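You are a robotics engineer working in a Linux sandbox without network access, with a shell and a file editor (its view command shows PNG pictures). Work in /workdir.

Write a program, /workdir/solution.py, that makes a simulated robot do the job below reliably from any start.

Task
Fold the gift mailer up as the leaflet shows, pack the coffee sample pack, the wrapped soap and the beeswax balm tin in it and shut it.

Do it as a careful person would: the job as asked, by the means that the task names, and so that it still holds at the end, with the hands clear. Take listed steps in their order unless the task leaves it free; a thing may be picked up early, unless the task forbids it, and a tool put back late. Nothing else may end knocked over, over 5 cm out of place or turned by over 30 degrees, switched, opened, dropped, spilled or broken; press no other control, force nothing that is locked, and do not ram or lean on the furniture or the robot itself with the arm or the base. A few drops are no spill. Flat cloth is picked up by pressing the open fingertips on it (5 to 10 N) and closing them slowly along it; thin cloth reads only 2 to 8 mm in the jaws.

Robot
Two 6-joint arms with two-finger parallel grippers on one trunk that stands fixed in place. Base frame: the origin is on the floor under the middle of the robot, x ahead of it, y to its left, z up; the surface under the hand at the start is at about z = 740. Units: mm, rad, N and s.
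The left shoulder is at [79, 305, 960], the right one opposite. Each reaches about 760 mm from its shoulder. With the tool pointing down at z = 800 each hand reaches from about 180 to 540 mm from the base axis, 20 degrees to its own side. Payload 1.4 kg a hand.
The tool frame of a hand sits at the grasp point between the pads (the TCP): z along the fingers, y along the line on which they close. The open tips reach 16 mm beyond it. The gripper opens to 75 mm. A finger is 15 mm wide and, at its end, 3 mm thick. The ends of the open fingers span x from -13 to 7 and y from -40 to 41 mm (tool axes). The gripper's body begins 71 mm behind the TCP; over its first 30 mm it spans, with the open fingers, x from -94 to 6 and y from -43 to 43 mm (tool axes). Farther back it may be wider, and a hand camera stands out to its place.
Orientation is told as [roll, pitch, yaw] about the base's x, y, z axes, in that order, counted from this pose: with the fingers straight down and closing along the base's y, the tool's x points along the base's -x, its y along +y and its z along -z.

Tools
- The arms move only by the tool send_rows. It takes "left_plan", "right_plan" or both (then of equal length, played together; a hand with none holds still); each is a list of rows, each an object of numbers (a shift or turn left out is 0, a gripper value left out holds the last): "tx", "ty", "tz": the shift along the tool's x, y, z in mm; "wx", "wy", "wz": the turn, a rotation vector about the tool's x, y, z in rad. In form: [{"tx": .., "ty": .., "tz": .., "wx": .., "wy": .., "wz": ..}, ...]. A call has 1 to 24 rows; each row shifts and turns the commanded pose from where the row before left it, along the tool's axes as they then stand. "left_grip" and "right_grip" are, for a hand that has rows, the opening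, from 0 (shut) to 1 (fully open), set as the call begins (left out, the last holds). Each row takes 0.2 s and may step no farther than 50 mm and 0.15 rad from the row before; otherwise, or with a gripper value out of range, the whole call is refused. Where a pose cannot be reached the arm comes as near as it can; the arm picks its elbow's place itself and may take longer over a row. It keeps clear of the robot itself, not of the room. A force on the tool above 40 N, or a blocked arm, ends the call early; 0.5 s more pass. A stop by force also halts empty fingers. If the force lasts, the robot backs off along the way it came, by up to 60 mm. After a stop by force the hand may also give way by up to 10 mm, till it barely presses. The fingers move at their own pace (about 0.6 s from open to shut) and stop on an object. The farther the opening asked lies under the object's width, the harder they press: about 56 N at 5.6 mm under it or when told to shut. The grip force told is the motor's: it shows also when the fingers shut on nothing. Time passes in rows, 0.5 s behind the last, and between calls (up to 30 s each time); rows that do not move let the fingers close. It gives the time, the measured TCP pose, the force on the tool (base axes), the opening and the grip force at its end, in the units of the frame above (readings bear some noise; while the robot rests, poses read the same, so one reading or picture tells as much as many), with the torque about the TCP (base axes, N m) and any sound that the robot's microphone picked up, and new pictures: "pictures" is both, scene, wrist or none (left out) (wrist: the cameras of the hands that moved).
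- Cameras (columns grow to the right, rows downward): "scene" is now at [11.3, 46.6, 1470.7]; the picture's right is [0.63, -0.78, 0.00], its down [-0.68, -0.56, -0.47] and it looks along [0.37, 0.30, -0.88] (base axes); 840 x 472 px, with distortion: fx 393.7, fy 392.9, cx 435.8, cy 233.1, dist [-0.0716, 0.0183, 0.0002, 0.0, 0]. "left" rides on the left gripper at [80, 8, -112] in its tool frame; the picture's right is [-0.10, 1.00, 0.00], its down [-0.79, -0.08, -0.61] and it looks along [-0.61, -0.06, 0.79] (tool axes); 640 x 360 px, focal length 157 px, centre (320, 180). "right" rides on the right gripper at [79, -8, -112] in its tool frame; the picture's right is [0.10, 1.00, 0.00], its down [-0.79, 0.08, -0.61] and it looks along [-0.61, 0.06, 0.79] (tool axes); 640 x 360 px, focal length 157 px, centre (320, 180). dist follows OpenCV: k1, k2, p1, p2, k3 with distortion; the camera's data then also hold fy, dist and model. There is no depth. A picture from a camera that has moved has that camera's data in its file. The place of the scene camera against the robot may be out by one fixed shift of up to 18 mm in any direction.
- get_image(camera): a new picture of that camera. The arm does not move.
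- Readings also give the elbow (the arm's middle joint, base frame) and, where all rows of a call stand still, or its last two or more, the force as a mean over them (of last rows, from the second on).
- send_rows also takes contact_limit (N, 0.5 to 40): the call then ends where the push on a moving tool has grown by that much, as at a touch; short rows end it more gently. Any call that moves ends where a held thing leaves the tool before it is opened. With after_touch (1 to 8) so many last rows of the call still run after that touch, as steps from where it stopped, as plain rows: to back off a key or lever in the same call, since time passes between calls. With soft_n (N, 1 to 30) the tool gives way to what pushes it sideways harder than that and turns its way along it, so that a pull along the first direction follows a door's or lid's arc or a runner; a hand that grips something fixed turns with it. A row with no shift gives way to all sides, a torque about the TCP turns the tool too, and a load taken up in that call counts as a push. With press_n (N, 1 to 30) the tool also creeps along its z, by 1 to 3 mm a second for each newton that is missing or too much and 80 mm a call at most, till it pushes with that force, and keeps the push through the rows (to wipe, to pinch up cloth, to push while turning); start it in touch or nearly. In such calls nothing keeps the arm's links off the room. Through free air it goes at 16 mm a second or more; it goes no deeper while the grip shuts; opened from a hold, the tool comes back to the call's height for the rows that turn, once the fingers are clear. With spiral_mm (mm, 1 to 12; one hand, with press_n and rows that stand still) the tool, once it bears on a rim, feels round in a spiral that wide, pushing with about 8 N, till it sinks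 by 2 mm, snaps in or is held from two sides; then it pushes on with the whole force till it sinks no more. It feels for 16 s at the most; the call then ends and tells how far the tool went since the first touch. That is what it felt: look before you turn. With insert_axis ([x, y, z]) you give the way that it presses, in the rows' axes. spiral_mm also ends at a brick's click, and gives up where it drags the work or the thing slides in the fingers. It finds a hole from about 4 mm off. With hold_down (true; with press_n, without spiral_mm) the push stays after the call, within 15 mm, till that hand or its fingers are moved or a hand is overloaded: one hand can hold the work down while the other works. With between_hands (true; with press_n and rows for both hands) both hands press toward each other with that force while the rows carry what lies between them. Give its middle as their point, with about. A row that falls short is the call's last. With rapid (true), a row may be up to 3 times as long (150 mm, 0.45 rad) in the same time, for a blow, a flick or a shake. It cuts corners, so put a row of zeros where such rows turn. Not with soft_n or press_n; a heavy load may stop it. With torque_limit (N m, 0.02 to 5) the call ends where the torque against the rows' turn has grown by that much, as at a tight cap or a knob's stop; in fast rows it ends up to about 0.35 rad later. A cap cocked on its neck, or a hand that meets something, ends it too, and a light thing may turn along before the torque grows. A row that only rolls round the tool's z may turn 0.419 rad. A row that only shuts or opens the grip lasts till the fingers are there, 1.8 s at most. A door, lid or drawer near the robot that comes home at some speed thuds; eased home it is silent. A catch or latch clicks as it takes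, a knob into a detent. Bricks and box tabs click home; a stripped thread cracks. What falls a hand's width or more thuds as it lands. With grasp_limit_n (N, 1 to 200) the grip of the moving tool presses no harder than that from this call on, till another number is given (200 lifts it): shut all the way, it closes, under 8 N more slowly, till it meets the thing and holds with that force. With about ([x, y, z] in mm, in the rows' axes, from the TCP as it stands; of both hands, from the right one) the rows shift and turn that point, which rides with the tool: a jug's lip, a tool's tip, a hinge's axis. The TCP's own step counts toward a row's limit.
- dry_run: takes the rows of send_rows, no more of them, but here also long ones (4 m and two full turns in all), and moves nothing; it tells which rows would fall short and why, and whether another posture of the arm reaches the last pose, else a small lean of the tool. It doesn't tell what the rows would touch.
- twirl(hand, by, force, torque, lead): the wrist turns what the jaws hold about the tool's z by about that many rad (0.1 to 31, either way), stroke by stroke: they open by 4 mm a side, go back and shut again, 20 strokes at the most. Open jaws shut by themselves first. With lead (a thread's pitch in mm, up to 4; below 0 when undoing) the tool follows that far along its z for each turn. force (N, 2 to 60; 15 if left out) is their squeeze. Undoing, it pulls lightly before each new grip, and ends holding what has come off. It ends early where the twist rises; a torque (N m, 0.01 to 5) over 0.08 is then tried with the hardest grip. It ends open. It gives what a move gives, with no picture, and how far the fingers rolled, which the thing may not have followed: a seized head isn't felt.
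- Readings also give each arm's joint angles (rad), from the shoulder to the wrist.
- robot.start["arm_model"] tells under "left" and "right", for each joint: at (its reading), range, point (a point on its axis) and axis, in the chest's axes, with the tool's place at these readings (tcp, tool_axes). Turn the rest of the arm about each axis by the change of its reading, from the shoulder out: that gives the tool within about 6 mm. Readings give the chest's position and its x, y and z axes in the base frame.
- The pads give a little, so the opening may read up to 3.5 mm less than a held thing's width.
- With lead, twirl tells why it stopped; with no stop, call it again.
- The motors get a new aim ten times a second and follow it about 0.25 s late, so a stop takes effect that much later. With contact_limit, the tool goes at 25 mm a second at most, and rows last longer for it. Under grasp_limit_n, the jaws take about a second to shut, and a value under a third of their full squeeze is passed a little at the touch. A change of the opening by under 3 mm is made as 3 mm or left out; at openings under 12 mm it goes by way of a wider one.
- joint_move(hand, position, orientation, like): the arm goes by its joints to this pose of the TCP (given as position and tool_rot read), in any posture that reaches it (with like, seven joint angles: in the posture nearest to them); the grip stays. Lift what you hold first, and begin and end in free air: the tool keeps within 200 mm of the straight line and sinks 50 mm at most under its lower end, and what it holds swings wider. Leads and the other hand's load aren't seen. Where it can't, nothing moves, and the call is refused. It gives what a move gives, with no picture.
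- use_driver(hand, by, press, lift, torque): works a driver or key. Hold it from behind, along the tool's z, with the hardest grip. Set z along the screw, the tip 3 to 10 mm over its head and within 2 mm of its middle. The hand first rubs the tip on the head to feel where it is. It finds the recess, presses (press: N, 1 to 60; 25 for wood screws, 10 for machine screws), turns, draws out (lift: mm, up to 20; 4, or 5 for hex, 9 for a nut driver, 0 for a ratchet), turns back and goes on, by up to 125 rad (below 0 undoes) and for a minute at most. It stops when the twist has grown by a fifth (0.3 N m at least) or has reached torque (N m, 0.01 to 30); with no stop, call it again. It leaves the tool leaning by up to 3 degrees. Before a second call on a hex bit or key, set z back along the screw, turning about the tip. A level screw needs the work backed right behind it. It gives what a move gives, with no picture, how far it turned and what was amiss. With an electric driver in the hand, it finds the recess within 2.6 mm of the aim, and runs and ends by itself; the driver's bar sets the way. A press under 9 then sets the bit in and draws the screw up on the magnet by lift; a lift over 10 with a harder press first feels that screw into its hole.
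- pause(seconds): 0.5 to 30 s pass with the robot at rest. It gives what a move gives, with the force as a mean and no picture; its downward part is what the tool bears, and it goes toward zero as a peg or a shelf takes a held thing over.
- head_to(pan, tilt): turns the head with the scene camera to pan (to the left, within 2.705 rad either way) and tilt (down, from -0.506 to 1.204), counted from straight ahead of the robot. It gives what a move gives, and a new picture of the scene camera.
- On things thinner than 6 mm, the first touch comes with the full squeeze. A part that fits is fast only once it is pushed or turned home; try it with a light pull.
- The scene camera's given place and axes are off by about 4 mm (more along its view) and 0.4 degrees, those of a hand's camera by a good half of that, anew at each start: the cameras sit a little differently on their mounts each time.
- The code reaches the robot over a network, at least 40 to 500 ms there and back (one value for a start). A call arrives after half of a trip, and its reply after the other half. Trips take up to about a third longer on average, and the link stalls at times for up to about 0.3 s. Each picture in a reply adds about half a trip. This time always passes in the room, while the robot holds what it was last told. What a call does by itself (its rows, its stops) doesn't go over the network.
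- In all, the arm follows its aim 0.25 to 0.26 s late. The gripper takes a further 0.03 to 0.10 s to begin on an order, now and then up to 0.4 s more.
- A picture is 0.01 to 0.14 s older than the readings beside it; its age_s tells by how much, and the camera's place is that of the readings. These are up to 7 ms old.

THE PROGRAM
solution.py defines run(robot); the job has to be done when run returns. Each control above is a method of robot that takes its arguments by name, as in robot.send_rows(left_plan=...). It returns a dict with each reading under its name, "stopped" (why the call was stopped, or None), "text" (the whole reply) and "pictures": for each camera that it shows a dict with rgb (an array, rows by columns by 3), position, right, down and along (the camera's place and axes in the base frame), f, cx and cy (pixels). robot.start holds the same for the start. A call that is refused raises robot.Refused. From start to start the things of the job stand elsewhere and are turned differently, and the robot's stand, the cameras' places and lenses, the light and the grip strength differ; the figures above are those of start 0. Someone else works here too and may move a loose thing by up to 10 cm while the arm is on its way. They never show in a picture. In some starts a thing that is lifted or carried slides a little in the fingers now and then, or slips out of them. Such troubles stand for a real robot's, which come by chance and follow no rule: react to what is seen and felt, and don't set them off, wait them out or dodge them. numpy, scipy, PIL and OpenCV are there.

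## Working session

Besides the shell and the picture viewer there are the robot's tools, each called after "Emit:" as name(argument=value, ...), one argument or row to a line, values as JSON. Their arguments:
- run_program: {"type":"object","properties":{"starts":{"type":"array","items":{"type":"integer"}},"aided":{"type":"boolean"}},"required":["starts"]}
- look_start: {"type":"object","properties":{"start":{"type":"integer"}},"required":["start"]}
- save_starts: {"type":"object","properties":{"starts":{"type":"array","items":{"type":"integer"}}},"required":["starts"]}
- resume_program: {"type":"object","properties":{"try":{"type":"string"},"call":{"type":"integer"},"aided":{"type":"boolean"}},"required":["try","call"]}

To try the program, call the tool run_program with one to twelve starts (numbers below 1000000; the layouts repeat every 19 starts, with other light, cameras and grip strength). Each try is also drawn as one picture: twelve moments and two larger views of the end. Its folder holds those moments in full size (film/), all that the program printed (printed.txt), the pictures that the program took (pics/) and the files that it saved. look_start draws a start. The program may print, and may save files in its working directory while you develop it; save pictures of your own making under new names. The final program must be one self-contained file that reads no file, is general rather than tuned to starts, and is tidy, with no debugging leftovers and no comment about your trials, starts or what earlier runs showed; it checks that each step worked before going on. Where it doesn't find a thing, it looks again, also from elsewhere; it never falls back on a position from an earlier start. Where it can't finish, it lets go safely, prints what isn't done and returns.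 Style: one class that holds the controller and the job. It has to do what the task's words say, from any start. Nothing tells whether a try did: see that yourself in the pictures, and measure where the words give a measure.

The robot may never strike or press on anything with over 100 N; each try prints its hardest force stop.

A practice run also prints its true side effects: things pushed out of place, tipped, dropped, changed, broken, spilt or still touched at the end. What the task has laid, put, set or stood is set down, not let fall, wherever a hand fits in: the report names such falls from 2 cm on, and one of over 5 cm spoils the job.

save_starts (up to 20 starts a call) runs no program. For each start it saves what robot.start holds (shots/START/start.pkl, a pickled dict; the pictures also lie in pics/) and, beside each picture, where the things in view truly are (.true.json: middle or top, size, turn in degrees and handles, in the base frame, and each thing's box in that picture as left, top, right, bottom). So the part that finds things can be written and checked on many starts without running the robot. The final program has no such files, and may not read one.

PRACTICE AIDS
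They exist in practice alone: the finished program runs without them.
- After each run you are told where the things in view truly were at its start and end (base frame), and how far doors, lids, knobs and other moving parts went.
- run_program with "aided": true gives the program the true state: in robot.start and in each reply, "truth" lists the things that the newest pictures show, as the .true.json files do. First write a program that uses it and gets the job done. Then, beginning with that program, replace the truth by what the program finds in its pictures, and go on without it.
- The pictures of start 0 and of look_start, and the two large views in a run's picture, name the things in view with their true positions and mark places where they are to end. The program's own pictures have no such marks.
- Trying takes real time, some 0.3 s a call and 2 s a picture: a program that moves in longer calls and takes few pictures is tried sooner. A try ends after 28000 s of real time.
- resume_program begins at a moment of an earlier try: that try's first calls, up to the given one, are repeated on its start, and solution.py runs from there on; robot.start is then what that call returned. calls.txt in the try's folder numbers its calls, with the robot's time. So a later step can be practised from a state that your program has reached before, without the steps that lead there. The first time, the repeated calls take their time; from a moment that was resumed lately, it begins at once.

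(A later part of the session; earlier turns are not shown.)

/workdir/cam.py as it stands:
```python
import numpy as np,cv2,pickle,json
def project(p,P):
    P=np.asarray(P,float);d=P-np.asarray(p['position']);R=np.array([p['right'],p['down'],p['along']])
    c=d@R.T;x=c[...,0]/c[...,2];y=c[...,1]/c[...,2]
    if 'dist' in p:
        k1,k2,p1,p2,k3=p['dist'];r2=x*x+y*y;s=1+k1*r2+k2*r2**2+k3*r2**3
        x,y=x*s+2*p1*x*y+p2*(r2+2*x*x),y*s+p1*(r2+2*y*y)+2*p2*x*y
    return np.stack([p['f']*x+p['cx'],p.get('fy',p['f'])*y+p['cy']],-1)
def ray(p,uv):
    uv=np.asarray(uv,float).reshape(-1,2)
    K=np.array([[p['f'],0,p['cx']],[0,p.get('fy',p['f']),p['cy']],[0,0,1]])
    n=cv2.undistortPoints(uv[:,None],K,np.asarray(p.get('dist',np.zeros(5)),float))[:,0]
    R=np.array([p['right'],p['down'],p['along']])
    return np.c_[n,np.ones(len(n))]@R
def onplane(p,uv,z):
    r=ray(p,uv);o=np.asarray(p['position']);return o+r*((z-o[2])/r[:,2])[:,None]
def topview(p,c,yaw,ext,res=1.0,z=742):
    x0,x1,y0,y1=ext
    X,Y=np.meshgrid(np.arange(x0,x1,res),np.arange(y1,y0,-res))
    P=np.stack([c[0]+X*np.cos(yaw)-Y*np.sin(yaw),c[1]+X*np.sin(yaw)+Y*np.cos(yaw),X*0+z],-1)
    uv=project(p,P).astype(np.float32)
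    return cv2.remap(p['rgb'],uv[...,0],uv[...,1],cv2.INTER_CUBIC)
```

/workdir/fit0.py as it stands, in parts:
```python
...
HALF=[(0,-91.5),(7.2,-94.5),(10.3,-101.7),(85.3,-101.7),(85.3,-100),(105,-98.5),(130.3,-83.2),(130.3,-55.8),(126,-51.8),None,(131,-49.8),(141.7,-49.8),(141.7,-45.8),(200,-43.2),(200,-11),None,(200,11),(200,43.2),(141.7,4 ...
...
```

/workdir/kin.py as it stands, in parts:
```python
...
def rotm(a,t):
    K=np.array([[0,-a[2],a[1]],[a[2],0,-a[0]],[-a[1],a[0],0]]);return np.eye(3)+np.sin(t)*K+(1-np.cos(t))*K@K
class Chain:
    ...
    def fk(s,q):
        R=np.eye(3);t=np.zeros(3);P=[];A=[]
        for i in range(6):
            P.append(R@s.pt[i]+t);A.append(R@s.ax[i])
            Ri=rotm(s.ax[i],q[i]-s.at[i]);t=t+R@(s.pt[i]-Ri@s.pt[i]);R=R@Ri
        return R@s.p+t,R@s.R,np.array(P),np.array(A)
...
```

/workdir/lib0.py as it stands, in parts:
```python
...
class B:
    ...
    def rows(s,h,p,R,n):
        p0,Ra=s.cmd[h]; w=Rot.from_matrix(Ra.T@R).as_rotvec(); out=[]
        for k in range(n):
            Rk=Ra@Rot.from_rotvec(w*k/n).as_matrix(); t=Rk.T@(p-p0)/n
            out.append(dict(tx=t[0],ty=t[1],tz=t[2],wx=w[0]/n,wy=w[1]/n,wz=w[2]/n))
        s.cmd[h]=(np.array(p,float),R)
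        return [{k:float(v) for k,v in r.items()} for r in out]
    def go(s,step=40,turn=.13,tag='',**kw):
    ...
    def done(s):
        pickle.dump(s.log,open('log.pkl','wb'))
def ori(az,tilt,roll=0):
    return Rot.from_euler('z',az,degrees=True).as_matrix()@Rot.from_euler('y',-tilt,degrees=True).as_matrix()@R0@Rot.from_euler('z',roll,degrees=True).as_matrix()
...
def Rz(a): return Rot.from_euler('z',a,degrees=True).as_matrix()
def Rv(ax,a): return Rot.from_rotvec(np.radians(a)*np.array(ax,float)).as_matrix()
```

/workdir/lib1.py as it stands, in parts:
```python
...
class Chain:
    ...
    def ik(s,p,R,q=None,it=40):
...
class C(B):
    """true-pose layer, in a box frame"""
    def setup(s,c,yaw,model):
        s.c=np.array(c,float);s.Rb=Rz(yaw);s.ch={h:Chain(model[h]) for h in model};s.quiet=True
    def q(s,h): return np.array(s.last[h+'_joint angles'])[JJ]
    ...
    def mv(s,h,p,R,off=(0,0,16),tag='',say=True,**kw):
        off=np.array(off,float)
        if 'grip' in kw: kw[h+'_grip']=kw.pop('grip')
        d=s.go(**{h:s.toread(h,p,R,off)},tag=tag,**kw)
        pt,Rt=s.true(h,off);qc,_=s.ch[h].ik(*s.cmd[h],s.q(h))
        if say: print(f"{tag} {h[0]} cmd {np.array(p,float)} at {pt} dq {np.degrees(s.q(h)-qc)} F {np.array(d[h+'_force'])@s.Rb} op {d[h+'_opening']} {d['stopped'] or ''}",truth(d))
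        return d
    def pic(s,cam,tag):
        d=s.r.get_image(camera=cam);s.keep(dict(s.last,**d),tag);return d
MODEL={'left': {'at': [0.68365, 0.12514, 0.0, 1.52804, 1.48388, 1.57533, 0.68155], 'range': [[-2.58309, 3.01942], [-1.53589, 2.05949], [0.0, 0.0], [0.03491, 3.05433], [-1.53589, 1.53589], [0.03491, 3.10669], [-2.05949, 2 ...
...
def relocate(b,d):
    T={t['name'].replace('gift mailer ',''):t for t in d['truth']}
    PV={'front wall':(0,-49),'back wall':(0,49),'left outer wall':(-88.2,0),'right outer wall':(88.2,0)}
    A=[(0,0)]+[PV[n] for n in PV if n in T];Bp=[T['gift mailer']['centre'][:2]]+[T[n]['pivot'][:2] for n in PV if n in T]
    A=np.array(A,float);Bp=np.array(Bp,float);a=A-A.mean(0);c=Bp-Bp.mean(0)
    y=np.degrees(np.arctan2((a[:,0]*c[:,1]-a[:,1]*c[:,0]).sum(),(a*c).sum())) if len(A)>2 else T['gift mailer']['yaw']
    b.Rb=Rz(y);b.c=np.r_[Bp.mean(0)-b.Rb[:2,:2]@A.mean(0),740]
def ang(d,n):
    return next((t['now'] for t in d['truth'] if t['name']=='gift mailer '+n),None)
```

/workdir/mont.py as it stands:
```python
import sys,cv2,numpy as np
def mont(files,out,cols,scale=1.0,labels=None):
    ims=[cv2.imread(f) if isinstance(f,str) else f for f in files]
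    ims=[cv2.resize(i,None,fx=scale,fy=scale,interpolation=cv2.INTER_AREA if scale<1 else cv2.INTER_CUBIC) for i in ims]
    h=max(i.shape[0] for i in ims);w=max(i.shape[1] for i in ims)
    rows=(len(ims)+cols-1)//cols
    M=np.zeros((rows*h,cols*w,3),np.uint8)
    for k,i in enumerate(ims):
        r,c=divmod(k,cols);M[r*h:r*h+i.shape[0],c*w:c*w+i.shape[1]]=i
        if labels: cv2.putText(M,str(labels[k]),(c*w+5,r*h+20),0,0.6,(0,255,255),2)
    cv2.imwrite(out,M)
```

Emit:
run_program(
  starts=[17],
  aided=true,
)

```text
start 17: the program ran to its end; ended at 41 s after 23 calls; force stops 0; side effects: none; picture: runs/009_start17/film.png
truly, at the start (base frame, mm): gift mailer middle [367.0, 133.0, 741.0], turned -81.0 degrees; coffee sample pack middle [437.0, -128.0, 756.0], turned -81.0 degrees; gift mailer inside top [371.0, 134.0, 743.0], turned -81.0 degrees; wrapped soap middle [351.0, -141.0, 756.0], turned -81.0 degrees; beeswax balm tin middle [279.0, -152.0, 756.0], turned -81.0 degrees; goods board middle [363.0, -139.0, 744.0], turned -81.0 degrees; gift mailer front wall middle [293.0, 122.0, 741.0], turned to 0.0 degrees (shut 90.0, open 0.0); gift mailer right inner wall middle [393.0, -39.0, 741.0], turned to 0.0 degrees (shut 90.0, open 0.0); gift mailer right front ear middle [310.0, 17.0, 741.0], turned to -0.0 degrees (shut 90.0, open 0.0); gift mailer right wall top middle [389.0, -10.0, 741.0], turned to -0.0 degrees (shut 90.0, open 0.0); gift mailer left front ear middle [278.0, 227.0, 741.0], turned to -0.0 degrees (shut 90.0, open 0.0); gift mailer right outer wall middle [384.0, 19.0, 741.0], turned to -0.0 degrees (shut 90.0, open 0.0); gift mailer left outer wall middle [349.0, 247.0, 741.0], turned to -0.0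 degrees (shut 90.0, open 0.0); gift mailer left wall top middle [345.0, 276.0, 741.0], turned to -0.0 degrees (shut 90.0, open 0.0); gift mailer back wall middle [442.0, 144.0, 741.0], turned to -0.0 degrees (shut 90.0, open 0.0); gift mailer right back ear middle [456.0, 39.0, 741.0], turned to 0.0 degrees (shut 90.0, open 0.0)
truly, at the end (base frame, mm): gift mailer middle [400.0, 139.0, 742.0], turned -81.0 degrees; coffee sample pack middle [437.0, -128.0, 756.0], turned -81.0 degrees; gift mailer inside top [404.0, 140.0, 743.0], turned -81.0 degrees; wrapped soap middle [351.0, -141.0, 756.0], turned -81.0 degrees; beeswax balm tin middle [279.0, -152.0, 756.0], turned -81.0 degrees; gift mailer right front ear middle [344.0, 23.0, 742.0], turned to 0.1 degrees (shut 90.0, open 0.0); gift mailer front wall middle [326.0, 127.0, 742.0], turned to 0.0 degrees (shut 90.0, open 0.0); gift mailer right outer wall middle [419.0, 26.0, 742.0], turned to 0.0 degrees (shut 90.0, open 0.0); gift mailer right wall top middle [424.0, -4.0, 742.0], turned to -0.0 degrees (shut 90.0, open 0.0); gift mailer right inner wall middle [429.0, -32.0, 742.0], turned to 0.0 degrees (shut 90.0, open 0.0); gift mailer left front ear middle [310.0, 232.0, 742.0], turned to 0.0 degrees (shut 90.0, open 0.0); gift mailer right back ear middle [491.0, 47.0, 742.0], turned to 0.0 degrees (shut 90.0, open 0.0); gift mailer back wall middle [475.0, 152.0, 742.0], turned to 0.0 degrees (shut 90.0, open 0.0); gift mailer left outer wall middle [381.0, 253.0, 742.0], turned to 0.0 degrees (shut 90.0, open 0.0); goods board middle [363.0, -139.0, 744.0], turned -81.0 degrees; gift mailer left wall top middle [376.0, 282.0, 742.0], turned to 0.0 degrees (shut 90.0, open 0.0)
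truly, parts that move: gift mailer front wall turns from 90 (shut) to 0 (open) degrees: 0 at the start, 0 to 0 on the way, 0 at the end; gift mailer right inner wall turns from 90 (shut) to 0 (open) degrees: 0 at the start, 0 to 0 on the way, 0 at the end; gift mailer right front ear turns from 90 (shut) to 0 (open) degrees: -0 at the start, -0 to 0.1 on the way, 0.1 at the end; gift mailer right wall top turns from 90 (shut) to 0 (open) degrees: -0 at the start, -0 to -0 on the way, -0 at the end; gift mailer left front ear turns from 90 (shut) to 0 (open) degrees: -0 at the start, -0 to -0 on the way, 0 at the end; gift mailer right outer wall turns from 90 (shut) to 0 (open) degrees: -0 at the start, -0 to -0 on the way, 0 at the end; gift mailer left outer wall turns from 90 (shut) to 0 (open) degrees: -0 at the start, -0 to -0 on the way, 0 at the end; gift mailer left wall top turns from 90 (shut) to 0 (open) degrees: -0 at the start, -0 to -0 on the way, 0 at the end
-3.5  0. ] op 74.9  box [367.0, 133.0, 741.0] -81.0 tilt 0 
near r cmd [ 50. -33.  10.] at [ 48.3 -31.6  14.1] dq [-0.1 -0.4 -0.3  0.3 -0.4 -0.3] F [-3.5  3.2 -0.2] op 74.9  box [367.0, 133.0, 741.0] -81.0 tilt 0 
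press r cmd [ 50. -33. -14.] at [ 48.  -30.9   1.7] dq [-0.2 -1.7 -0.9  2.3 -0.4 -0.3] F [0.9 0.1 7.2] op 74.9  box [367.0, 133.0, 741.0] -81.0 tilt 0 
close r cmd [ 50. -33. -14.] at [ 44.7 -37.7   2.3] dq [ 0.5 -1.7 -1.1  2.9 -0.8  0.4] F [ 1.2 -3.9  6.2] op 27.7  box [380.0, 136.0, 742.0] -81.0 tilt 0 
rot r cmd [ 50. -33. -14.] at [ 44.1 -30.2   1.1] dq [ 0.3 -1.5 -0.8  1.   0.1  0.3] F [ 0.6 -1.8  4.5] op 4.3  box [378.0, 136.0, 742.0] -82.0 tilt 0 
rot r cmd [ 50. -33. -14.] at [ 43.3 -29.   -1.5] dq [ 0.1 -1.7  0.5 -0.9 -0.1  0.3] F [-3.4  1.9  2.8] op 0.0  box [377.0, 136.0, 742.0] -82.0 tilt 0 
rot r cmd [ 50. -33. -14.] at [ 44.4 -30.7  -5.2] dq [ 0.4 -1.4  0.5 -0.8  0.1  0.5] F [ 4.4 -4.7  2.1] op 0.0  box [377.0, 136.0, 742.0] -82.0 tilt 0 
rot r cmd [ 50. -33. -14.] at [ 46.6 -32.1  -8.3] dq [ 0.1 -0.8  0.4 -0.3 -0.2  0. ] F [ 3.3 -4.2  0.9] op 0.0  box [377.0, 135.0, 742.0] -82.0 tilt 0 
 r cmd [ 50. -33.  30.] at [ 50.  -31.6  29.3] dq [-0.1  0.4 -0.8  0.5 -0.3 -0.2] F [-2.9  3.9 -0.7] op 74.9  box [380.0, 135.0, 742.0] -81.0 tilt 0 
near r cmd [ 50. -33.  10.] at [ 46.6 -33.7  15.5] dq [ 0.2 -0.4 -0.6  0.7 -0.2  0.1] F [ 1.2 -1.6  0. ] op 74.9  box [380.0, 135.0, 742.0] -81.0 tilt 0 
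press r cmd [ 50. -33. -14.] at [ 46.6 -33.8   1.5] dq [ 0.2 -1.7 -0.8  2.1 -0.2  0.2] F [ 1.4 -1.5  5.9] op 74.9  box [380.0, 135.0, 742.0] -81.0 tilt 0 
close r cmd [ 50. -33. -14.] at [ 41.8 -38.9   2.7] dq [ 0.7 -2.  -0.8  2.3 -1.1  0.9] F [ 0.2 -2.6  6.4] op 0.0  box [399.0, 140.0, 742.0] -81.0 tilt 0 
rot r cmd [ 50. -33. -14.] at [ 41.7 -39.   -0.2] dq [ 0.6 -1.7 -0.3  1.3 -1.4  0.7] F [ 1.  -3.5  3.9] op 0.0  box [399.0, 140.0, 742.0] -81.0 tilt 0 
rot r cmd [ 50. -33. -14.] at [ 41.8 -39.1  -2.6] dq [ 0.6 -1.4 -0.1  0.9 -1.4  0.7] F [ 2.1 -2.1  1.5] op 0.0  box [399.0, 140.0, 742.0] -81.0 tilt 0 
rot r cmd [ 50. -33. -14.] at [ 44.6 -38.1  -6.4] dq [ 0.4 -0.7 -0.4  1.  -1.1  0.6] F [ 4.3 -6.   1.4] op 0.0  box [399.0, 140.0, 742.0] -81.0 tilt 0 
rot r cmd [ 50. -33. -14.] at [ 48.1 -36.   -9. ] dq [ 0.3 -0.8  0.6  0.2 -0.3  0.6] F [ 2.2 -3.7  0.9] op 0.0  box [399.0, 139.0, 742.0] -81.0 tilt 0 
 r cmd [ 50. -33.  30.] at [ 50.9 -34.1  27.5] dq [-0.2  0.1  0.3 -0.2 -0.4  0. ] F [-4.2  3.9 -1.6] op 74.5  box [400.0, 139.0, 742.0] -81.0 tilt 0
```

```bash
cd /workdir; cat > e3.py <<'E'
def run(robot):
    b=C(robot);b.setup([367,133,740.],-81,MODEL);Rb=b.Rb
    RL=Rb.T@Rv([1,0,0],-10)@ori(-20,0)
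    b.mv('left',(-150,-20,40),RL,grip=0,say=False)
    A=(0,-37.5,16)
    def RR(lean): return Rv([0,1,0],lean)@Rb.T@ori(9,0)
    b.mv('right',(140,-70,120),RR(0),A,grip=1,pictures='both',say=False)
    d=b.mv('left',(-150,-20,-16),RL,step=10,tag='L')
    for lean,push,n in [(10,30,2),(20,30,2),(0,30,2),(35,30,2)]:
        relocate(b,d);R=RR(lean);print('---',lean,push,n)
        b.mv('right',(138,-70,15),R,A,say=False)
        b.mv('right',(136,-70,-4),R,A,say=False,step=8)
        b.mv('right',(130-push,-70,-3),R,A,tag='in',step=10)
        b.pic('right','x')
        for z in (3,8,16):
            d=b.mv('right',(130-push,-70,z),R,A,tag='up',n=1)
        if ang(d,'right front ear')>8: break
        d=b.mv('right',(138,-70,25),R,A,say=False)
    b.pic('right','x')
    b.done()
E
cat lib0.py lib1.py e3.py > solution.py
```

```text
(no output)
```

Emit:
run_program(
  starts=[17],
  aided=true,
)

```text
start 17: the program ran to its end; ended at 41 s after 36 calls; force stops 0; side effects: parcel box left inner is still touched; picture: runs/010_start17/film.png
truly, at the start (base frame, mm): gift mailer middle [367.0, 133.0, 741.0], turned -81.0 degrees; coffee sample pack middle [437.0, -128.0, 756.0], turned -81.0 degrees; gift mailer inside top [371.0, 134.0, 743.0], turned -81.0 degrees; wrapped soap middle [351.0, -141.0, 756.0], turned -81.0 degrees; beeswax balm tin middle [279.0, -152.0, 756.0], turned -81.0 degrees; goods board middle [363.0, -139.0, 744.0], turned -81.0 degrees; gift mailer front wall middle [293.0, 122.0, 741.0], turned to 0.0 degrees (shut 90.0, open 0.0); gift mailer right inner wall middle [393.0, -39.0, 741.0], turned to 0.0 degrees (shut 90.0, open 0.0); gift mailer right front ear middle [310.0, 17.0, 741.0], turned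 to -0.0 degrees (shut 90.0, open 0.0); gift mailer right wall top middle [389.0, -10.0, 741.0], turned to -0.0 degrees (shut 90.0, open 0.0); gift mailer left front ear middle [278.0, 227.0, 741.0], turned to -0.0 degrees (shut 90.0, open 0.0); gift mailer right outer wall middle [384.0, 19.0, 741.0], turned to -0.0 degrees (shut 90.0, open 0.0); gift mailer left outer wall middle [349.0, 247.0, 741.0], turned to -0.0 degrees (shut 90.0, open 0.0); gift mailer left wall top middle [345.0, 276.0, 741.0], turned to -0.0 degrees (shut 90.0, open 0.0); gift mailer back wall middle [442.0, 144.0, 741.0], turned to -0.0 degrees (shut 90.0, open 0.0); gift mailer right back ear middle [456.0, 39.0, 741.0], turned to 0.0 degrees (shut 90.0, open 0.0)
truly, at the end (base frame, mm): gift mailer middle [362.0, 132.0, 742.0], turned -83.0 degrees; coffee sample pack middle [437.0, -128.0, 756.0], turned -81.0 degrees; gift mailer inside top [366.0, 133.0, 743.0], turned -83.0 degrees; wrapped soap middle [351.0, -141.0, 756.0], turned -81.0 degrees; beeswax balm tin middle [279.0, -152.0, 756.0], turned -81.0 degrees; gift mailer left wall top middle [345.0, 276.0, 741.0], turned to -0.4 degrees (shut 90.0, open 0.0); gift mailer left inner wall middle [341.0, 305.0, 741.0], turned to 0.5 degrees (shut 90.0, open 0.0); gift mailer left outer wall middle [348.0, 246.0, 742.0], turned to 0.0 degrees (shut 90.0, open 0.0); gift mailer right front ear middle [300.0, 18.0, 742.0], turned to 0.4 degrees (shut 90.0, open 0.0); gift mailer left front ear middle [276.0, 229.0, 742.0], turned to 0.1 degrees (shut 90.0, open 0.0); gift mailer right outer wall middle [375.0, 18.0, 742.0], turned to 0.1 degrees (shut 90.0, open 0.0); gift mailer right wall top middle [378.0, -12.0, 742.0],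 turned to -0.1 degrees (shut 90.0, open 0.0); gift mailer left back ear middle [423.0, 246.0, 742.0], turned to 0.1 degrees (shut 90.0, open 0.0); gift mailer right inner wall middle [382.0, -41.0, 742.0], turned to -0.0 degrees (shut 90.0, open 0.0); gift mailer front wall middle [287.0, 123.0, 742.0], turned to 0.0 degrees (shut 90.0, open 0.0); gift mailer right back ear middle [447.0, 35.0, 742.0], turned to 0.1 degrees (shut 90.0, open 0.0)
truly, parts that move: gift mailer front wall turns from 90 (shut) to 0 (open) degrees: 0 at the start, 0 to 0 on the way, 0 at the end; gift mailer right inner wall turns from 90 (shut) to 0 (open) degrees: 0 at the start, 0 to 0 on the way, -0 at the end; gift mailer right front ear turns from 90 (shut) to 0 (open) degrees: -0 at the start, -0 to 5.8 on the way, 0.4 at the end; gift mailer right wall top turns from 90 (shut) to 0 (open) degrees: -0 at the start, -0.1 to -0 on the way, -0.1 at the end; gift mailer left front ear turns from 90 (shut) to 0 (open) degrees: -0 at the start, -0 to 0.1 on the way, 0.1 at the end; gift mailer right outer wall turns from 90 (shut) to 0 (open) degrees: -0 at the start, -0 to 0.1 on the way, 0.1 at the end; gift mailer left outer wall turns from 90 (shut) to 0 (open) degrees: -0 at the start, -0.1 to 0.4 on the way, 0 at the end; gift mailer left wall top turns from 90 (shut) to 0 (open) degrees: -0 at the start, -0.5 to 0.6 on the way, -0.4 at the end
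ilt 0 
--- 10 30 2
in r cmd [100. -70.  -3.] at [127.3 -68.   -2.3] dq [-1.4 -0.1  0.2  3.4  3.4 -1.6] F [ 7.7 -2.3  3.4] op 74.9  box [367.0, 133.0, 742.0] -81.0 tilt 0 
up r cmd [100. -70.   3.] at [126.8 -70.9  -1. ] dq [-1.2  0.5  0.4  3.   3.4 -1.4] F [ 5.1 -0.3 -0.7] op 74.9  box [365.0, 133.0, 742.0] -82.0 tilt 0 
up r cmd [100. -70.   8.] at [127.  -70.8  -0.1] dq [-1.2  1.1  0.5  2.4  3.2 -1.5] F [ 4.4 -0.5 -0.3] op 74.9  box [365.0, 133.0, 742.0] -82.0 tilt 0 rfe=1
up r cmd [100. -70.  16.] at [126.8 -70.6   8.9] dq [-1.2  0.9  0.6  2.5  3.2 -1.5] F [ 3.7  0.7 -1.7] op 74.9  box [365.0, 133.0, 745.0] -82.0 tilt 1 rfe=5
--- 20 30 2
in r cmd [100. -70.  -3.] at [127.1 -69.5  -1.9] dq [-1.4 -0.6  0.4  3.9  3.4 -1.4] F [ 7.4 -0.8  4.3] op 74.9  box [365.0, 133.0, 742.0] -82.0 tilt 0 
up r cmd [100. -70.   3.] at [127.1 -69.3  -1.2] dq [-1.4  0.   0.5  3.1  3.4 -1.4] F [ 6.1 -0.6 -0.1] op 74.9  box [365.0, 133.0, 742.0] -82.0 tilt 0 
up r cmd [100. -70.   8.] at [127.  -69.9  -0.4] dq [-1.4  0.7  0.4  2.7  3.4 -1.4] F [ 5.1 -0.2  0. ] op 74.9  box [365.0, 132.0, 742.0] -82.0 tilt 0 rfe=2
up r cmd [100. -70.  16.] at [126.6 -71.5   5.4] dq [-1.2  1.   0.4  2.6  3.4 -1.4] F [ 1.9  3.2 -3.5] op 74.9  box [364.0, 132.0, 743.0] -82.0 tilt 0 rfe=6
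--- 0 30 2
in r cmd [100. -70.  -3.] at [102.5 -66.6   1.7] dq [-0.3 -0.3 -0.4  0.8  0.6 -0.3] F [ 2.5 -2.2  0.6] op 74.9  box [364.0, 132.0, 742.0] -82.0 tilt 0 
up r cmd [100. -70.   3.] at [102.4 -66.7   2.6] dq [-0.3  0.2 -0.3  0.1  0.6 -0.3] F [ 0.9  0.3 -0.5] op 74.9  box [364.0, 132.0, 742.0] -82.0 tilt 0 
up r cmd [100. -70.   8.] at [103.4 -68.6   3.6] dq [-0.2  0.6 -0.1 -0.2  0.6 -0.1] F [ 1.5  0.1 -0.2] op 74.9  box [364.0, 132.0, 742.0] -82.0 tilt 0 
up r cmd [100. -70.  16.] at [102.8 -68.1  12.6] dq [-0.2  0.5 -0.  -0.2  0.6 -0.1] F [-0.2  0.1  0. ] op 74.9  box [364.0, 132.0, 742.0] -82.0 tilt 0 
--- 35 30 2
in r cmd [100. -70.  -3.] at [126.  -67.8  -1.5] dq [-1.9 -1.6  0.6  4.1  3.2 -1.2] F [10.8 -1.1  8.1] op 74.9  box [363.0, 132.0, 742.0] -83.0 tilt 0 
up r cmd [100. -70.   3.] at [126.  -67.5  -0.9] dq [-1.9 -0.8  0.7  3.2  3.3 -1.4] F [6.6 1.7 2.1] op 74.9  box [363.0, 132.0, 742.0] -83.0 tilt 0 
up r cmd [100. -70.   8.] at [126.1 -67.8  -0.8] dq [-1.9 -0.   0.8  2.4  3.3 -1.4] F [6.3 0.5 0.7] op 74.9  box [363.0, 132.0, 742.0] -83.0 tilt 0 
up r cmd [100. -70.  16.] at [125.6 -73.    0.6] dq [-1.4  0.9  1.   2.1  3.4 -1.4] F [ 5.6  3.3 -0.9] op 74.9  box [362.0, 132.0, 742.0] -83.0 tilt 0
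```

```bash
cd /workdir
cat > e4.py <<'E'
def run(robot):
    b=C(robot);b.setup([367,133,740.],-81,MODEL)
    b.go(left=([330,330,850],ori(0,0)),right=([330,-330,850],ori(0,0)))
    rng=np.random.default_rng(0);out=[];t0=time.time()
    base=dict(b.cmd)
    def rowsto(T):
        b.cmd=dict(base);r={h:[] for h in base}
        for step in T:
            for h in base: r[h]+=b.rows(h,step[h][0],step[h][1],step['n'])
        return r
    k=0
    while k<6:
        c=np.array([rng.uniform(300,420),rng.uniform(-40,160),rng.uniform(790,830)])
        T0={'n':1};T1={'n':1};ok=True
        for h,sg in(('left',1),('right',-1)):
            p1=c+rng.uniform(-1,1,3)*[70,20,25];az=np.degrees(np.arctan2(p1[1]-sg*300,p1[0]-60))
            R=Rz(az)@Rv([1,0,0],rng.uniform(-25,25))@ori(0,rng.uniform(0,45),rng.uniform(-100,100))
            p0=p1+Rz(az)@[-130,0,0]+[0,sg*50,0]
            T0[h]=(p0,R);T1[h]=(p1,R)
            for p in(p0,p1): ok&=b.ch[h].ik(p,R,b.q(h))[1]<.1
        if not ok: continue
        k+=1;T1['n']=1 if k%2 else 20
        r=rowsto([T0,T1]);d=robot.dry_run(left_plan=r['left'],right_plan=r['right']);print(T1['n'],d['text'])
    print(time.time()-t0)
E
cat lib0.py lib1.py e4.py > solution.py
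```

```text
(no output)
```

Emit:
run_program(
  starts=[17],
)

```text
start 17: the program ran to its end; ended at 4 s after 7 calls; force stops 0; side effects: none; picture: runs/011_start17/film.png
truly, at the start (base frame, mm): gift mailer middle [367.0, 133.0, 741.0], turned -81.0 degrees; coffee sample pack middle [437.0, -128.0, 756.0], turned -81.0 degrees; gift mailer inside top [371.0, 134.0, 743.0], turned -81.0 degrees; wrapped soap middle [351.0, -141.0, 756.0], turned -81.0 degrees; beeswax balm tin middle [279.0, -152.0, 756.0], turned -81.0 degrees; goods board middle [363.0, -139.0, 744.0], turned -81.0 degrees; gift mailer front wall middle [293.0, 122.0, 741.0], turned to 0.0 degrees (shut 90.0, open 0.0); gift mailer right inner wall middle [393.0, -39.0, 741.0], turned to 0.0 degrees (shut 90.0, open 0.0); gift mailer right front ear middle [310.0, 17.0, 741.0], turned to -0.0 degrees (shut 90.0, open 0.0); gift mailer right wall top middle [389.0, -10.0, 741.0], turned to -0.0 degrees (shut 90.0, open 0.0); gift mailer left front ear middle [278.0, 227.0, 741.0], turned to -0.0 degrees (shut 90.0, open 0.0); gift mailer right outer wall middle [384.0, 19.0, 741.0], turned to -0.0 degrees (shut 90.0, open 0.0); gift mailer left outer wall middle [349.0, 247.0, 741.0], turned to -0.0 degrees (shut 90.0, open 0.0); gift mailer left wall top middle [345.0, 276.0, 741.0], turned to -0.0 degrees (shut 90.0, open 0.0); gift mailer back wall middle [442.0, 144.0, 741.0], turned to -0.0 degrees (shut 90.0, open 0.0); gift mailer right back ear middle [456.0, 39.0, 741.0], turned to 0.0 degrees (shut 90.0, open 0.0)
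truly, at the end (base frame, mm): gift mailer middle [367.0, 133.0, 741.0], turned -81.0 degrees; coffee sample pack middle [437.0, -128.0, 756.0], turned -81.0 degrees; gift mailer inside top [371.0, 134.0, 743.0], turned -81.0 degrees; wrapped soap middle [351.0, -141.0, 756.0], turned -81.0 degrees; beeswax balm tin middle [279.0, -152.0, 756.0], turned -81.0 degrees; gift mailer left inner wall middle [341.0, 305.0, 741.0], turned to -0.0 degrees (shut 90.0, open 0.0); gift mailer left wall top middle [345.0, 276.0, 741.0], turned to -0.0 degrees (shut 90.0, open 0.0); gift mailer left outer wall middle [349.0, 247.0, 741.0], turned to -0.0 degrees (shut 90.0, open 0.0); gift mailer left front ear middle [278.0, 227.0, 741.0], turned to -0.0 degrees (shut 90.0, open 0.0); gift mailer left back ear middle [424.0, 249.0, 741.0], turned to 0.0 degrees (shut 90.0, open 0.0); gift mailer left lid wing middle [500.0, 251.0, 741.0], turned to 0.0 degrees (shut 90.0, open 0.0); goods board middle [363.0, -139.0, 744.0], turned -81.0 degrees; yellow t-shirt middle [537.0, -385.0, 773.0], its own corners (two of the hem, then the upper outer ends) [[540.0, -451.0, 741.0], [542.0, -395.0, 741.0], [635.0, -357.0, 741.0], [459.0, -443.0, 746.0]], the middle of its top edge [543.0, -303.0, 742.0], 20% lying open; gift mailer front wall middle [293.0, 122.0, 741.0], turned to 0.0 degrees (shut 90.0, open 0.0); gift mailer back wall middle [442.0, 144.0, 741.0], turned to -0.0 degrees (shut 90.0, open 0.0); gift mailer lid middle [515.0, 156.0, 741.0], turned to -0.0 degrees (shut 90.0, open 0.0)
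truly, parts that move: gift mailer front wall turns from 90 (shut) to 0 (open) degrees: 0 at the start, 0 to 0 on the way, 0 at the end; gift mailer right inner wall turns from 90 (shut) to 0 (open) degrees: 0 at the start, 0 to 0 on the way, 0 at the end; gift mailer right front ear turns from 90 (shut) to 0 (open) degrees: -0 at the start, -0 to -0 on the way, -0 at the end; gift mailer right wall top turns from 90 (shut) to 0 (open) degrees: -0 at the start, -0 to -0 on the way, -0 at the end; gift mailer left front ear turns from 90 (shut) to 0 (open) degrees: -0 at the start, -0 to -0 on the way, -0 at the end; gift mailer right outer wall turns from 90 (shut) to 0 (open) degrees: -0 at the start, -0 to -0 on the way, -0 at the end; gift mailer left outer wall turns from 90 (shut) to 0 (open) degrees: -0 at the start, -0 to -0 on the way, -0 at the end; gift mailer left wall top turns from 90 (shut) to 0 (open) degrees: -0 at the start, -0 to -0 on the way, -0 at the end
1 left hand would fall short: row 1, 2 (row 1: the arm would meet the robot's body; short by 27.0 mm and 0.157 rad; another posture of the arm reaches the last pose)
20 left hand would fall short: row 1, 2, 3, 4, 5, 6, 7, 8, 9, 10, 11, 12, 13, 14, 15, 16, 17, 18, 19, 20, 21 (row 1: the arm would meet the robot's body; short by 46.0 mm and 0.314 rad; another posture of the arm reaches the last pose)
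1 left hand would fall short: row 2 (row 2: the arm would meet the other arm; short by 49.0 mm and 0.0 rad; another posture of the arm reaches the last pose)
right hand would fall short: row 2 (row 2: the arm would meet the other arm; short by 34.0 mm and 0.0 rad; another posture of the arm reaches the last pose)
20 every row is in reach
1 left hand would fall short: row 1, 2 (row 1: the arm would meet the robot's body; short by 37.0 mm and 0.14 rad; another posture of the arm reaches the last pose)
right hand would fall short: row 1, 2 (row 1: the arm would meet the robot's body; short by 49.0 mm and 0.262 rad; another posture of the arm reaches the last pose)
20 every row is in reach
2.018742084503174
```

```bash
cd /workdir; cat > e4.py <<'E'
def run(robot):
    b=C(robot);b.setup([367,133,740.],-81,MODEL)
    b.go(left=([380,250,850],ori(0,0)),right=([380,-250,850],ori(0,0)))
    rng=np.random.default_rng(0);out=[];t0=time.time()
    base=dict(b.cmd)
    def rowsto(T):
        b.cmd=dict(base);r={h:[] for h in base}
        for step in T:
            for h in base: r[h]+=b.rows(h,step[h][0],step[h][1],1)
        return r
    def rand(h,p1):
        sg=1 if h=='left' else -1;az=np.degrees(np.arctan2(p1[1]-sg*300,p1[0]-60))
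        return Rz(az)@Rv([1,0,0],rng.uniform(-30,30))@ori(0,rng.uniform(-10,60),rng.uniform(-110,110)),az
    while len(out)<2400:
        body=len(out)%8==0
        c=np.array([rng.uniform(330,450),rng.uniform(-80,80),rng.uniform(780,830)])
        mov,fix=('left','right') if rng.random()<.5 else ('right','left');sg=1 if mov=='left' else -1
        Rf,_=rand(fix,c);p1=c+rng.uniform(-1,1,3)*[110,0,60]+[0,-sg*30,0]
        Rm,az=rand(mov,p1);p0=p1+[0,sg*260,0]
        if body:
            c,Rf=base[fix];p1=np.array([rng.uniform(130,220),sg*rng.uniform(-50,150),rng.uniform(750,850)]);Rm,az=rand(mov,p1);p0=p1+[180,0,0]
            c=np.array([380,-sg*400,850.])
        qs=[b.ch[h].ik(p,R,b.q(h)) for h,p,R in((fix,c,Rf),(mov,p0,Rm),(mov,p1,Rm))]
        if max(e for q,e in qs)>.1: continue
        T=[{fix:(c,Rf),mov:(p0,Rm)},{fix:(c,Rf),mov:(p1,Rm)}]
        r=rowsto(T);d=robot.dry_run(left_plan=r['left'],right_plan=r['right'])
        out.append((mov,fix,c,Rf,p0,p1,Rm,d['text']))
    pickle.dump(out,open('probe.pkl','wb'))
    print(time.time()-t0)
E
cat lib0.py lib1.py e4.py > solution.py
```

```text
(no output)
```

Emit:
run_program(
  starts=[17],
)

```text
start 17: the program ran to its end; ended at 636 s after 2401 calls; force stops 0; side effects: none; picture: runs/012_start17/film.png
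truly, at the start (base frame, mm): gift mailer middle [367.0, 133.0, 741.0], turned -81.0 degrees; coffee sample pack middle [437.0, -128.0, 756.0], turned -81.0 degrees; gift mailer inside top [371.0, 134.0, 743.0], turned -81.0 degrees; wrapped soap middle [351.0, -141.0, 756.0], turned -81.0 degrees; beeswax balm tin middle [279.0, -152.0, 756.0], turned -81.0 degrees; goods board middle [363.0, -139.0, 744.0], turned -81.0 degrees; gift mailer front wall middle [293.0, 122.0, 741.0], turned to 0.0 degrees (shut 90.0, open 0.0); gift mailer right inner wall middle [393.0, -39.0, 741.0], turned to 0.0 degrees (shut 90.0, open 0.0); gift mailer right front ear middle [310.0, 17.0, 741.0], turned to -0.0 degrees (shut 90.0, open 0.0); gift mailer right wall top middle [389.0, -10.0, 741.0], turned to -0.0 degrees (shut 90.0, open 0.0); gift mailer left front ear middle [278.0, 227.0, 741.0], turned to -0.0 degrees (shut 90.0, open 0.0); gift mailer right outer wall middle [384.0, 19.0, 741.0], turned to -0.0 degrees (shut 90.0, open 0.0); gift mailer left outer wall middle [349.0, 247.0, 741.0], turned to -0.0 degrees (shut 90.0, open 0.0); gift mailer left wall top middle [345.0, 276.0, 741.0], turned to -0.0 degrees (shut 90.0, open 0.0); gift mailer back wall middle [442.0, 144.0, 741.0], turned to -0.0 degrees (shut 90.0, open 0.0); gift mailer right back ear middle [456.0, 39.0, 741.0], turned to 0.0 degrees (shut 90.0, open 0.0)
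truly, at the end (base frame, mm): gift mailer middle [367.0, 133.0, 741.0], turned -81.0 degrees; coffee sample pack middle [437.0, -128.0, 756.0], turned -81.0 degrees; gift mailer inside top [371.0, 134.0, 743.0], turned -81.0 degrees; wrapped soap middle [351.0, -141.0, 756.0], turned -81.0 degrees; beeswax balm tin middle [279.0, -152.0, 756.0], turned -81.0 degrees; gift mailer left outer wall middle [349.0, 247.0, 741.0], turned to -0.0 degrees (shut 90.0, open 0.0); gift mailer left back ear middle [424.0, 249.0, 741.0], turned to 0.0 degrees (shut 90.0, open 0.0); gift mailer left wall top middle [345.0, 276.0, 741.0], turned to -0.0 degrees (shut 90.0, open 0.0); gift mailer left inner wall middle [341.0, 305.0, 741.0], turned to -0.0 degrees (shut 90.0, open 0.0); gift mailer left front ear middle [278.0, 227.0, 741.0], turned to -0.0 degrees (shut 90.0, open 0.0); goods board middle [363.0, -139.0, 744.0], turned -81.0 degrees; gift mailer back wall middle [442.0, 144.0, 741.0], turned to -0.0 degrees (shut 90.0, open 0.0); gift mailer left lid wing middle [500.0, 251.0, 741.0], turned to 0.0 degrees (shut 90.0, open 0.0); gift mailer front wall middle [293.0, 122.0, 741.0], turned to 0.0 degrees (shut 90.0, open 0.0); gift mailer lid middle [515.0, 156.0, 741.0], turned to -0.0 degrees (shut 90.0, open 0.0); yellow t-shirt middle [537.0, -385.0, 773.0], its own corners (two of the hem, then the upper outer ends) [[540.0, -451.0, 741.0], [542.0, -395.0, 741.0], [635.0, -357.0, 741.0], [459.0, -443.0, 746.0]], the middle of its top edge [543.0, -303.0, 742.0], 20% lying open
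truly, parts that move: gift mailer front wall turns from 90 (shut) to 0 (open) degrees: 0 at the start, 0 to 0 on the way, 0 at the end; gift mailer right inner wall turns from 90 (shut) to 0 (open) degrees: 0 at the start, 0 to 0 on the way, 0 at the end; gift mailer right front ear turns from 90 (shut) to 0 (open) degrees: -0 at the start, -0 to -0 on the way, -0 at the end; gift mailer right wall top turns from 90 (shut) to 0 (open) degrees: -0 at the start, -0 to -0 on the way, -0 at the end; gift mailer left front ear turns from 90 (shut) to 0 (open) degrees: -0 at the start, -0 to -0 on the way, -0 at the end; gift mailer right outer wall turns from 90 (shut) to 0 (open) degrees: -0 at the start, -0 to -0 on the way, -0 at the end; gift mailer left outer wall turns from 90 (shut) to 0 (open) degrees: -0 at the start, -0 to -0 on the way, -0 at the end; gift mailer left wall top turns from 90 (shut) to 0 (open) degrees: -0 at the start, -0 to -0 on the way, -0 at the end
781.2821447849274
```

```bash
cd /workdir; python3 - <<'E'
import pickle,re,collections,glob
O=pickle.load(open(glob.glob('runs/012*/probe.pkl')[0],'rb'))
C=collections.Counter(re.sub(r'[\d.]+ mm and [\d.]+ rad.*','',o[-1].replace(o[0],'MOV').replace(o[1],'FIX')).replace('\n','|') for o in O)
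for k,v in C.most_common(12): print(v,k)
print([re.search(r'short by ([\d.]+)',o[-1]).group(1) for o in O[:60] if 'short by' in o[-1]])
E
```

```text
1491 MOV hand would fall short: row 2 (row 2: the arm would meet the other arm; short by 
555 every row is in reach
285 MOV hand would fall short: row 2 (row 2: the arm would meet the robot's body; short by 
47 MOV hand would fall short: row 1, 2 (row 1: the arm would meet the robot's body; short by 
4 MOV hand would fall short: row 2 (row 2: the arm would meet the other arm; short by |FIX hand would fall short: row 1, 2 (row 1: the arm would meet the other arm; short by 
3 MOV hand would fall short: row 1 (row 1: the arm would meet the other arm; short by |FIX hand would fall short: row 1 (row 1: the arm would meet the other arm; short by 
3 FIX hand would fall short: row 1, 2 (row 1: the arm would meet the other arm; short by |MOV hand would fall short: row 2 (row 2: the arm would meet the other arm; short by 
2 FIX hand would fall short: row 1 (row 1: the arm would meet the other arm; short by |MOV hand would fall short: row 1 (row 1: the arm would meet the other arm; short by 
1 MOV hand would fall short: row 2 (row 2: the arm would meet the other arm; short by |FIX hand would fall short: row 1, 2 (row 1: the arm would meet the robot's body; short by 
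1 MOV hand would fall short: row 2 (row 2: the arm would meet the other arm; short by |FIX hand would fall short: row 1 (row 1: the arm would meet the other arm; short by 
1 MOV hand would fall short: row 1, 2 (row 1: the arm would meet the robot's body; short by |FIX hand would fall short: row 1 (row 1: the arm would meet the other arm; short by 
1 FIX hand would fall short: row 1, 2 (row 1: the arm would meet the other arm; short by |MOV hand would fall short: row 1, 2 (row 1: the arm would meet the other arm; short by 
['160.0', '50.0', '29.0', '24.0', '202.0', '130.0', '38.0', '61.0', '60.0', '46.0', '54.0', '22.0', '153.0', '12.0', '70.0', '17.0', '10.0', '10.0', '22.0', '70.0', '105.0', '146.0', '34.0', '109.0', '26.0', '22.0', '67.0', '5.0', '57.0', '18.0', '149.0', '49.0', '64.0', '173.0', '35.0', '113.0', '57.0', '141.0', '128.0', '73.0', '173.0', '53.0', '134.0', '46.0', '39.0', '49.0']
```

```bash
cd /workdir; cat > fitguard.py <<'E'
import pickle,re,glob,numpy as np
from scipy.optimize import minimize
from kin import Chain,rotm
np.set_printoptions(precision=0,suppress=True,linewidth=200)
st=pickle.load(open('shots/17/start.pkl','rb'));CH={h:Chain(st['arm_model'][h]) for h in('left','right')}
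Q0=np.array([0,0,np.pi/2,np.pi/2,np.pi/2,0])
def frames(h,q):
    c=CH[h];_,_,P,A=c.fk(Q0);o=np.array([281,300 if h=='left' else -300,1043.7]);R=np.eye(3);t=np.zeros(3);out=[]
    for i in range(6):
        Ri=rotm(A[i],q[i]-Q0[i]);t=t+R@(P[i]-Ri@P[i]);R=R@Ri;out.append(np.c_[R,t+R@o])
    return np.array(out)
def F(h,p,R):
    q,e=CH[h].ik(p,R,np.array([0.4,0.5,1.4,1.0,1.57,0]));return frames(h,q)
try: D,Bd=pickle.load(open('guard_data.pkl','rb'))
except:
  O=pickle.load(open(glob.glob('runs/012*/probe.pkl')[0],'rb'));D=[];Bd=[]
  for mov,fix,c,Rf,p0,p1,Rm,t in O:
    u=(p0-p1)/np.linalg.norm(p0-p1)
    if t.startswith('every'): 
        if p1[0]<221 and c[2]==850: Bd.append((F(mov,p1,Rm),0))
        else: D.append((F(mov,p1,Rm),F(fix,c,Rf),0))
    elif '\n' not in t and 'short: row 2 ' in t:
        s=float(re.search(r'short by ([\d.]+)',t).group(1))
        if 'other arm' in t: D.append((F(mov,p1+u*s,Rm),F(fix,c,Rf),1))
        else: Bd.append((F(mov,p1+u*s,Rm),1))
  pickle.dump((D,Bd),open('guard_data.pkl','wb'))
# spheres: link, x (away from the camera), y, z (up) from the TCP, r
S=[(5,-88,0,122,28),(5,-40,0,125,12),(5,44,0,120,35)]
for sy in(1,-1):
    S+=[(5,0,sy*40,-8,10),(5,8,sy*45,20,17),(5,10,sy*50,55,22),(5,45,sy*45,50,20),(5,80,sy*40,65,22),(5,10,sy*30,85,22),(5,75,sy*28,85,22)]
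S+=[(4,44,0,165,36),(3,100,0,166,36),(3,95,0,205,30),(3,60,0,235,36),(2,44,20,240,32),(2,44,-20,240,32),(2,-20,0,240,38),(2,-80,0,240,40),(2,-140,0,235,42)]
S=np.array(S,float);link=S[:,0].astype(int);X0=S[:,1:].copy()
A=np.array([d[0] for d in D])[:,link];Bm=np.array([d[1] for d in D])[:,link];y=np.array([d[2] for d in D])
def loss(x,T,ev=False):
    X=x.reshape(-1,4);pa=np.einsum('nkij,kj->nki',A[...,:3],X[:,:3])+A[...,3];pb=np.einsum('nkij,kj->nki',Bm[...,:3],X[:,:3])+Bm[...,3]
    v=pa[:,:,None]-pb[:,None];n=np.linalg.norm(v,axis=3);d=n-X[:,3][:,None]-X[:,3][None];m=d.min((1,2))
    if ev: return m
    w=np.exp(-(d-m[:,None,None])/T);w/=w.sum((1,2))[:,None,None];r=(w*d).sum((1,2));r=np.where(y==1,r,np.minimum(r,0))
    L=np.sqrt(r*r+9).sum();g=(r/np.sqrt(r*r+9))[:,None,None]*w*(1-(d-(w*d).sum((1,2))[:,None,None])/T)
    gv=g[...,None]*v/n[...,None];G=np.zeros_like(X)
    G[:,:3]=np.einsum('nkij,nki->kj',A[...,:3],gv.sum(2))-np.einsum('nkij,nki->kj',Bm[...,:3],gv.sum(1));G[:,3]=-g.sum((0,2))-g.sum((0,1))
    return L+.01*((X-X0)**2).sum(),(G+.02*(X-X0)).ravel()
if __name__=='__main__':
  x=X0.ravel().copy();m=loss(x,1,True);print(np.percentile(m[y==1],[1,10,50,90,99]))
  for T in(6,3,1.5):
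    x=minimize(loss,x,args=(T,),jac=True,method='L-BFGS-B',options=dict(maxiter=120)).x
    m=loss(x,1,True);print(np.percentile(m[y==1],[1,10,50,90,99]),np.percentile(m[y==0],[0,1,10]))
  print(np.c_[link,x.reshape(-1,4)]);np.save('guard.npy',np.c_[link,x.reshape(-1,4)])
  X=x.reshape(-1,4);Bb=np.array([d[0] for d in Bd])[:,link];yb=np.array([d[1] for d in Bd]);p=np.einsum('nkij,kj->nki',Bb[...,:3],X[:,:3])+Bb[...,3]
  def bd(z):
    q=np.stack([p[...,0]-z[0],np.abs(p[...,2]-z[1])-z[2]],-1);return (np.linalg.norm(np.maximum(q,0),axis=-1)+np.minimum(q.max(-1),0)-X[:,3]).min(1)
  o=minimize(lambda z:np.abs(np.where(yb==1,bd(z),np.minimum(bd(z),0))).sum(),[150,890,10],method='Nelder-Mead');print(o.x,np.percentile(bd(o.x)[yb==1],[1,10,50,90,99]))
E
time python3 fitguard.py
```

```text
[-41. -33. -22.   2.  15.]
[-13.  -9.  -5.  -0.   6.] [-24. -11.  -7.]
[-9. -5. -1.  3.  9.] [-12.  -7.  -2.]
[-8. -4. -0.  4. 10.] [-11.  -6.  -1.]
[[   5.  -91.    0.  123.    8.]
 [   5.  -42.   -1.  122.    4.]
 [   5.   44.    0.  156.   34.]
 [   5.   12.   47.    2.    6.]
 [   5.   21.   47.   27.    3.]
 [   5.   -1.   59.   59.    7.]
 [   5.   59.   67.   59.    3.]
 [   5.   88.   57.   57.    9.]
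 [   5.   -1.   30.   94.    2.]
 [   5.   93.   15.   96.    5.]
 [   5.   10.  -36.  -18.    7.]
 [   5.   -9.  -33.    9.    5.]
 [   5.    9.  -65.   61.    4.]
 [   5.   37.  -47.   50.    5.]
 [   5.   86.  -59.   60.    9.]
 [   5.    6.  -40.   88.    2.]
 [   5.   89.  -23.   74.    8.]
 [   4.   85.   -1.  164.   30.]
 [   3.  115.   -1.  161.   32.]
 [   3.  113.   -1.  183.   33.]
 [   3.   53.   -1.  224.   48.]
 [   2.   57.   23.  247.   26.]
 [   2.   41.   -1.  236.   45.]
 [   2.  -14.   -6.  225.   28.]
 [   2.  -64.    4.  234.   29.]
 [   2. -153.   -3.  240.   26.]]
[164. 824.  43.] [-10.  -4.   0.   7.  13.]
real	0m37.141s
user	0m59.424s
sys	0m5.124s
```

```bash
cd /workdir; python3 - <<'E'
import numpy as np
G=np.load('guard.npy')
open('lib1.py','a').write('GUARD=np.array('+repr(np.round(G).astype(int).tolist())+',float)\n'+'''
Q0=np.array([0,0,np.pi/2,np.pi/2,np.pi/2,0])
def balls(c,q):
    _,_,P,A=c.fk(Q0);o=np.array([281,np.sign(P[0,1])*300,1043.7]);R=np.eye(3);t=np.zeros(3);out=[]
    for i in range(6):
        Ri=rotm(A[i],q[i]-Q0[i]);t=t+R@(P[i]-Ri@P[i]);R=R@Ri;out.append(np.c_[R,t+R@o])
    F=np.array(out)[GUARD[:,0].astype(int)]
    return np.einsum('kij,kj->ki',F[...,:3],GUARD[:,1:4])+F[...,3]
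def gap(ch,T):
    S=[];e=0
    for h in('left','right'):
        q,er=ch[h].ik(*T[h],np.array([0.4,0.5,1.4,1.0,1.57,0]));S.append(balls(ch[h],q));e=max(e,er)
    return (np.linalg.norm(S[0][:,None]-S[1],axis=2)-GUARD[:,4]-GUARD[:,4][:,None]).min() if e<1 else -999
''')
E
cat lib0.py lib1.py > L.py; python3 - <<'E'
from L import *
ch={h:Chain(MODEL[h]) for h in MODEL};c=np.array([367,133,740.]);Rb=Rz(-81)
def T(p,R,off): R=Rb@R;return c+Rb@np.array(p,float)-R@np.array(off),R
for tl in (20,30,35):
  for tr in (15,25,32):
    RL=Rb.T@Rv([1,0,0],-10)@ori(-45,tl);RR=Rv([1,0,0],12)@Rb.T@ori(99,tr)
    print(tl,tr,[round(gap(ch,{'left':T((-50,20,0),RL,(0,0,16)),'right':T(p,RR,(0,37.5,16))})) for p in[(70,-100,0),(70,-55,30),(70,-20,30)]])
E
```

```text
20 15 [15, 15, 18]
20 25 [21, 25, 32]
20 32 [29, 35, 43]
30 15 [8, 18, 22]
30 25 [20, 32, 38]
30 32 [32, 43, 50]
35 15 [9, 21, 27]
35 25 [24, 38, 44]
35 32 [37, 50, 54]
```

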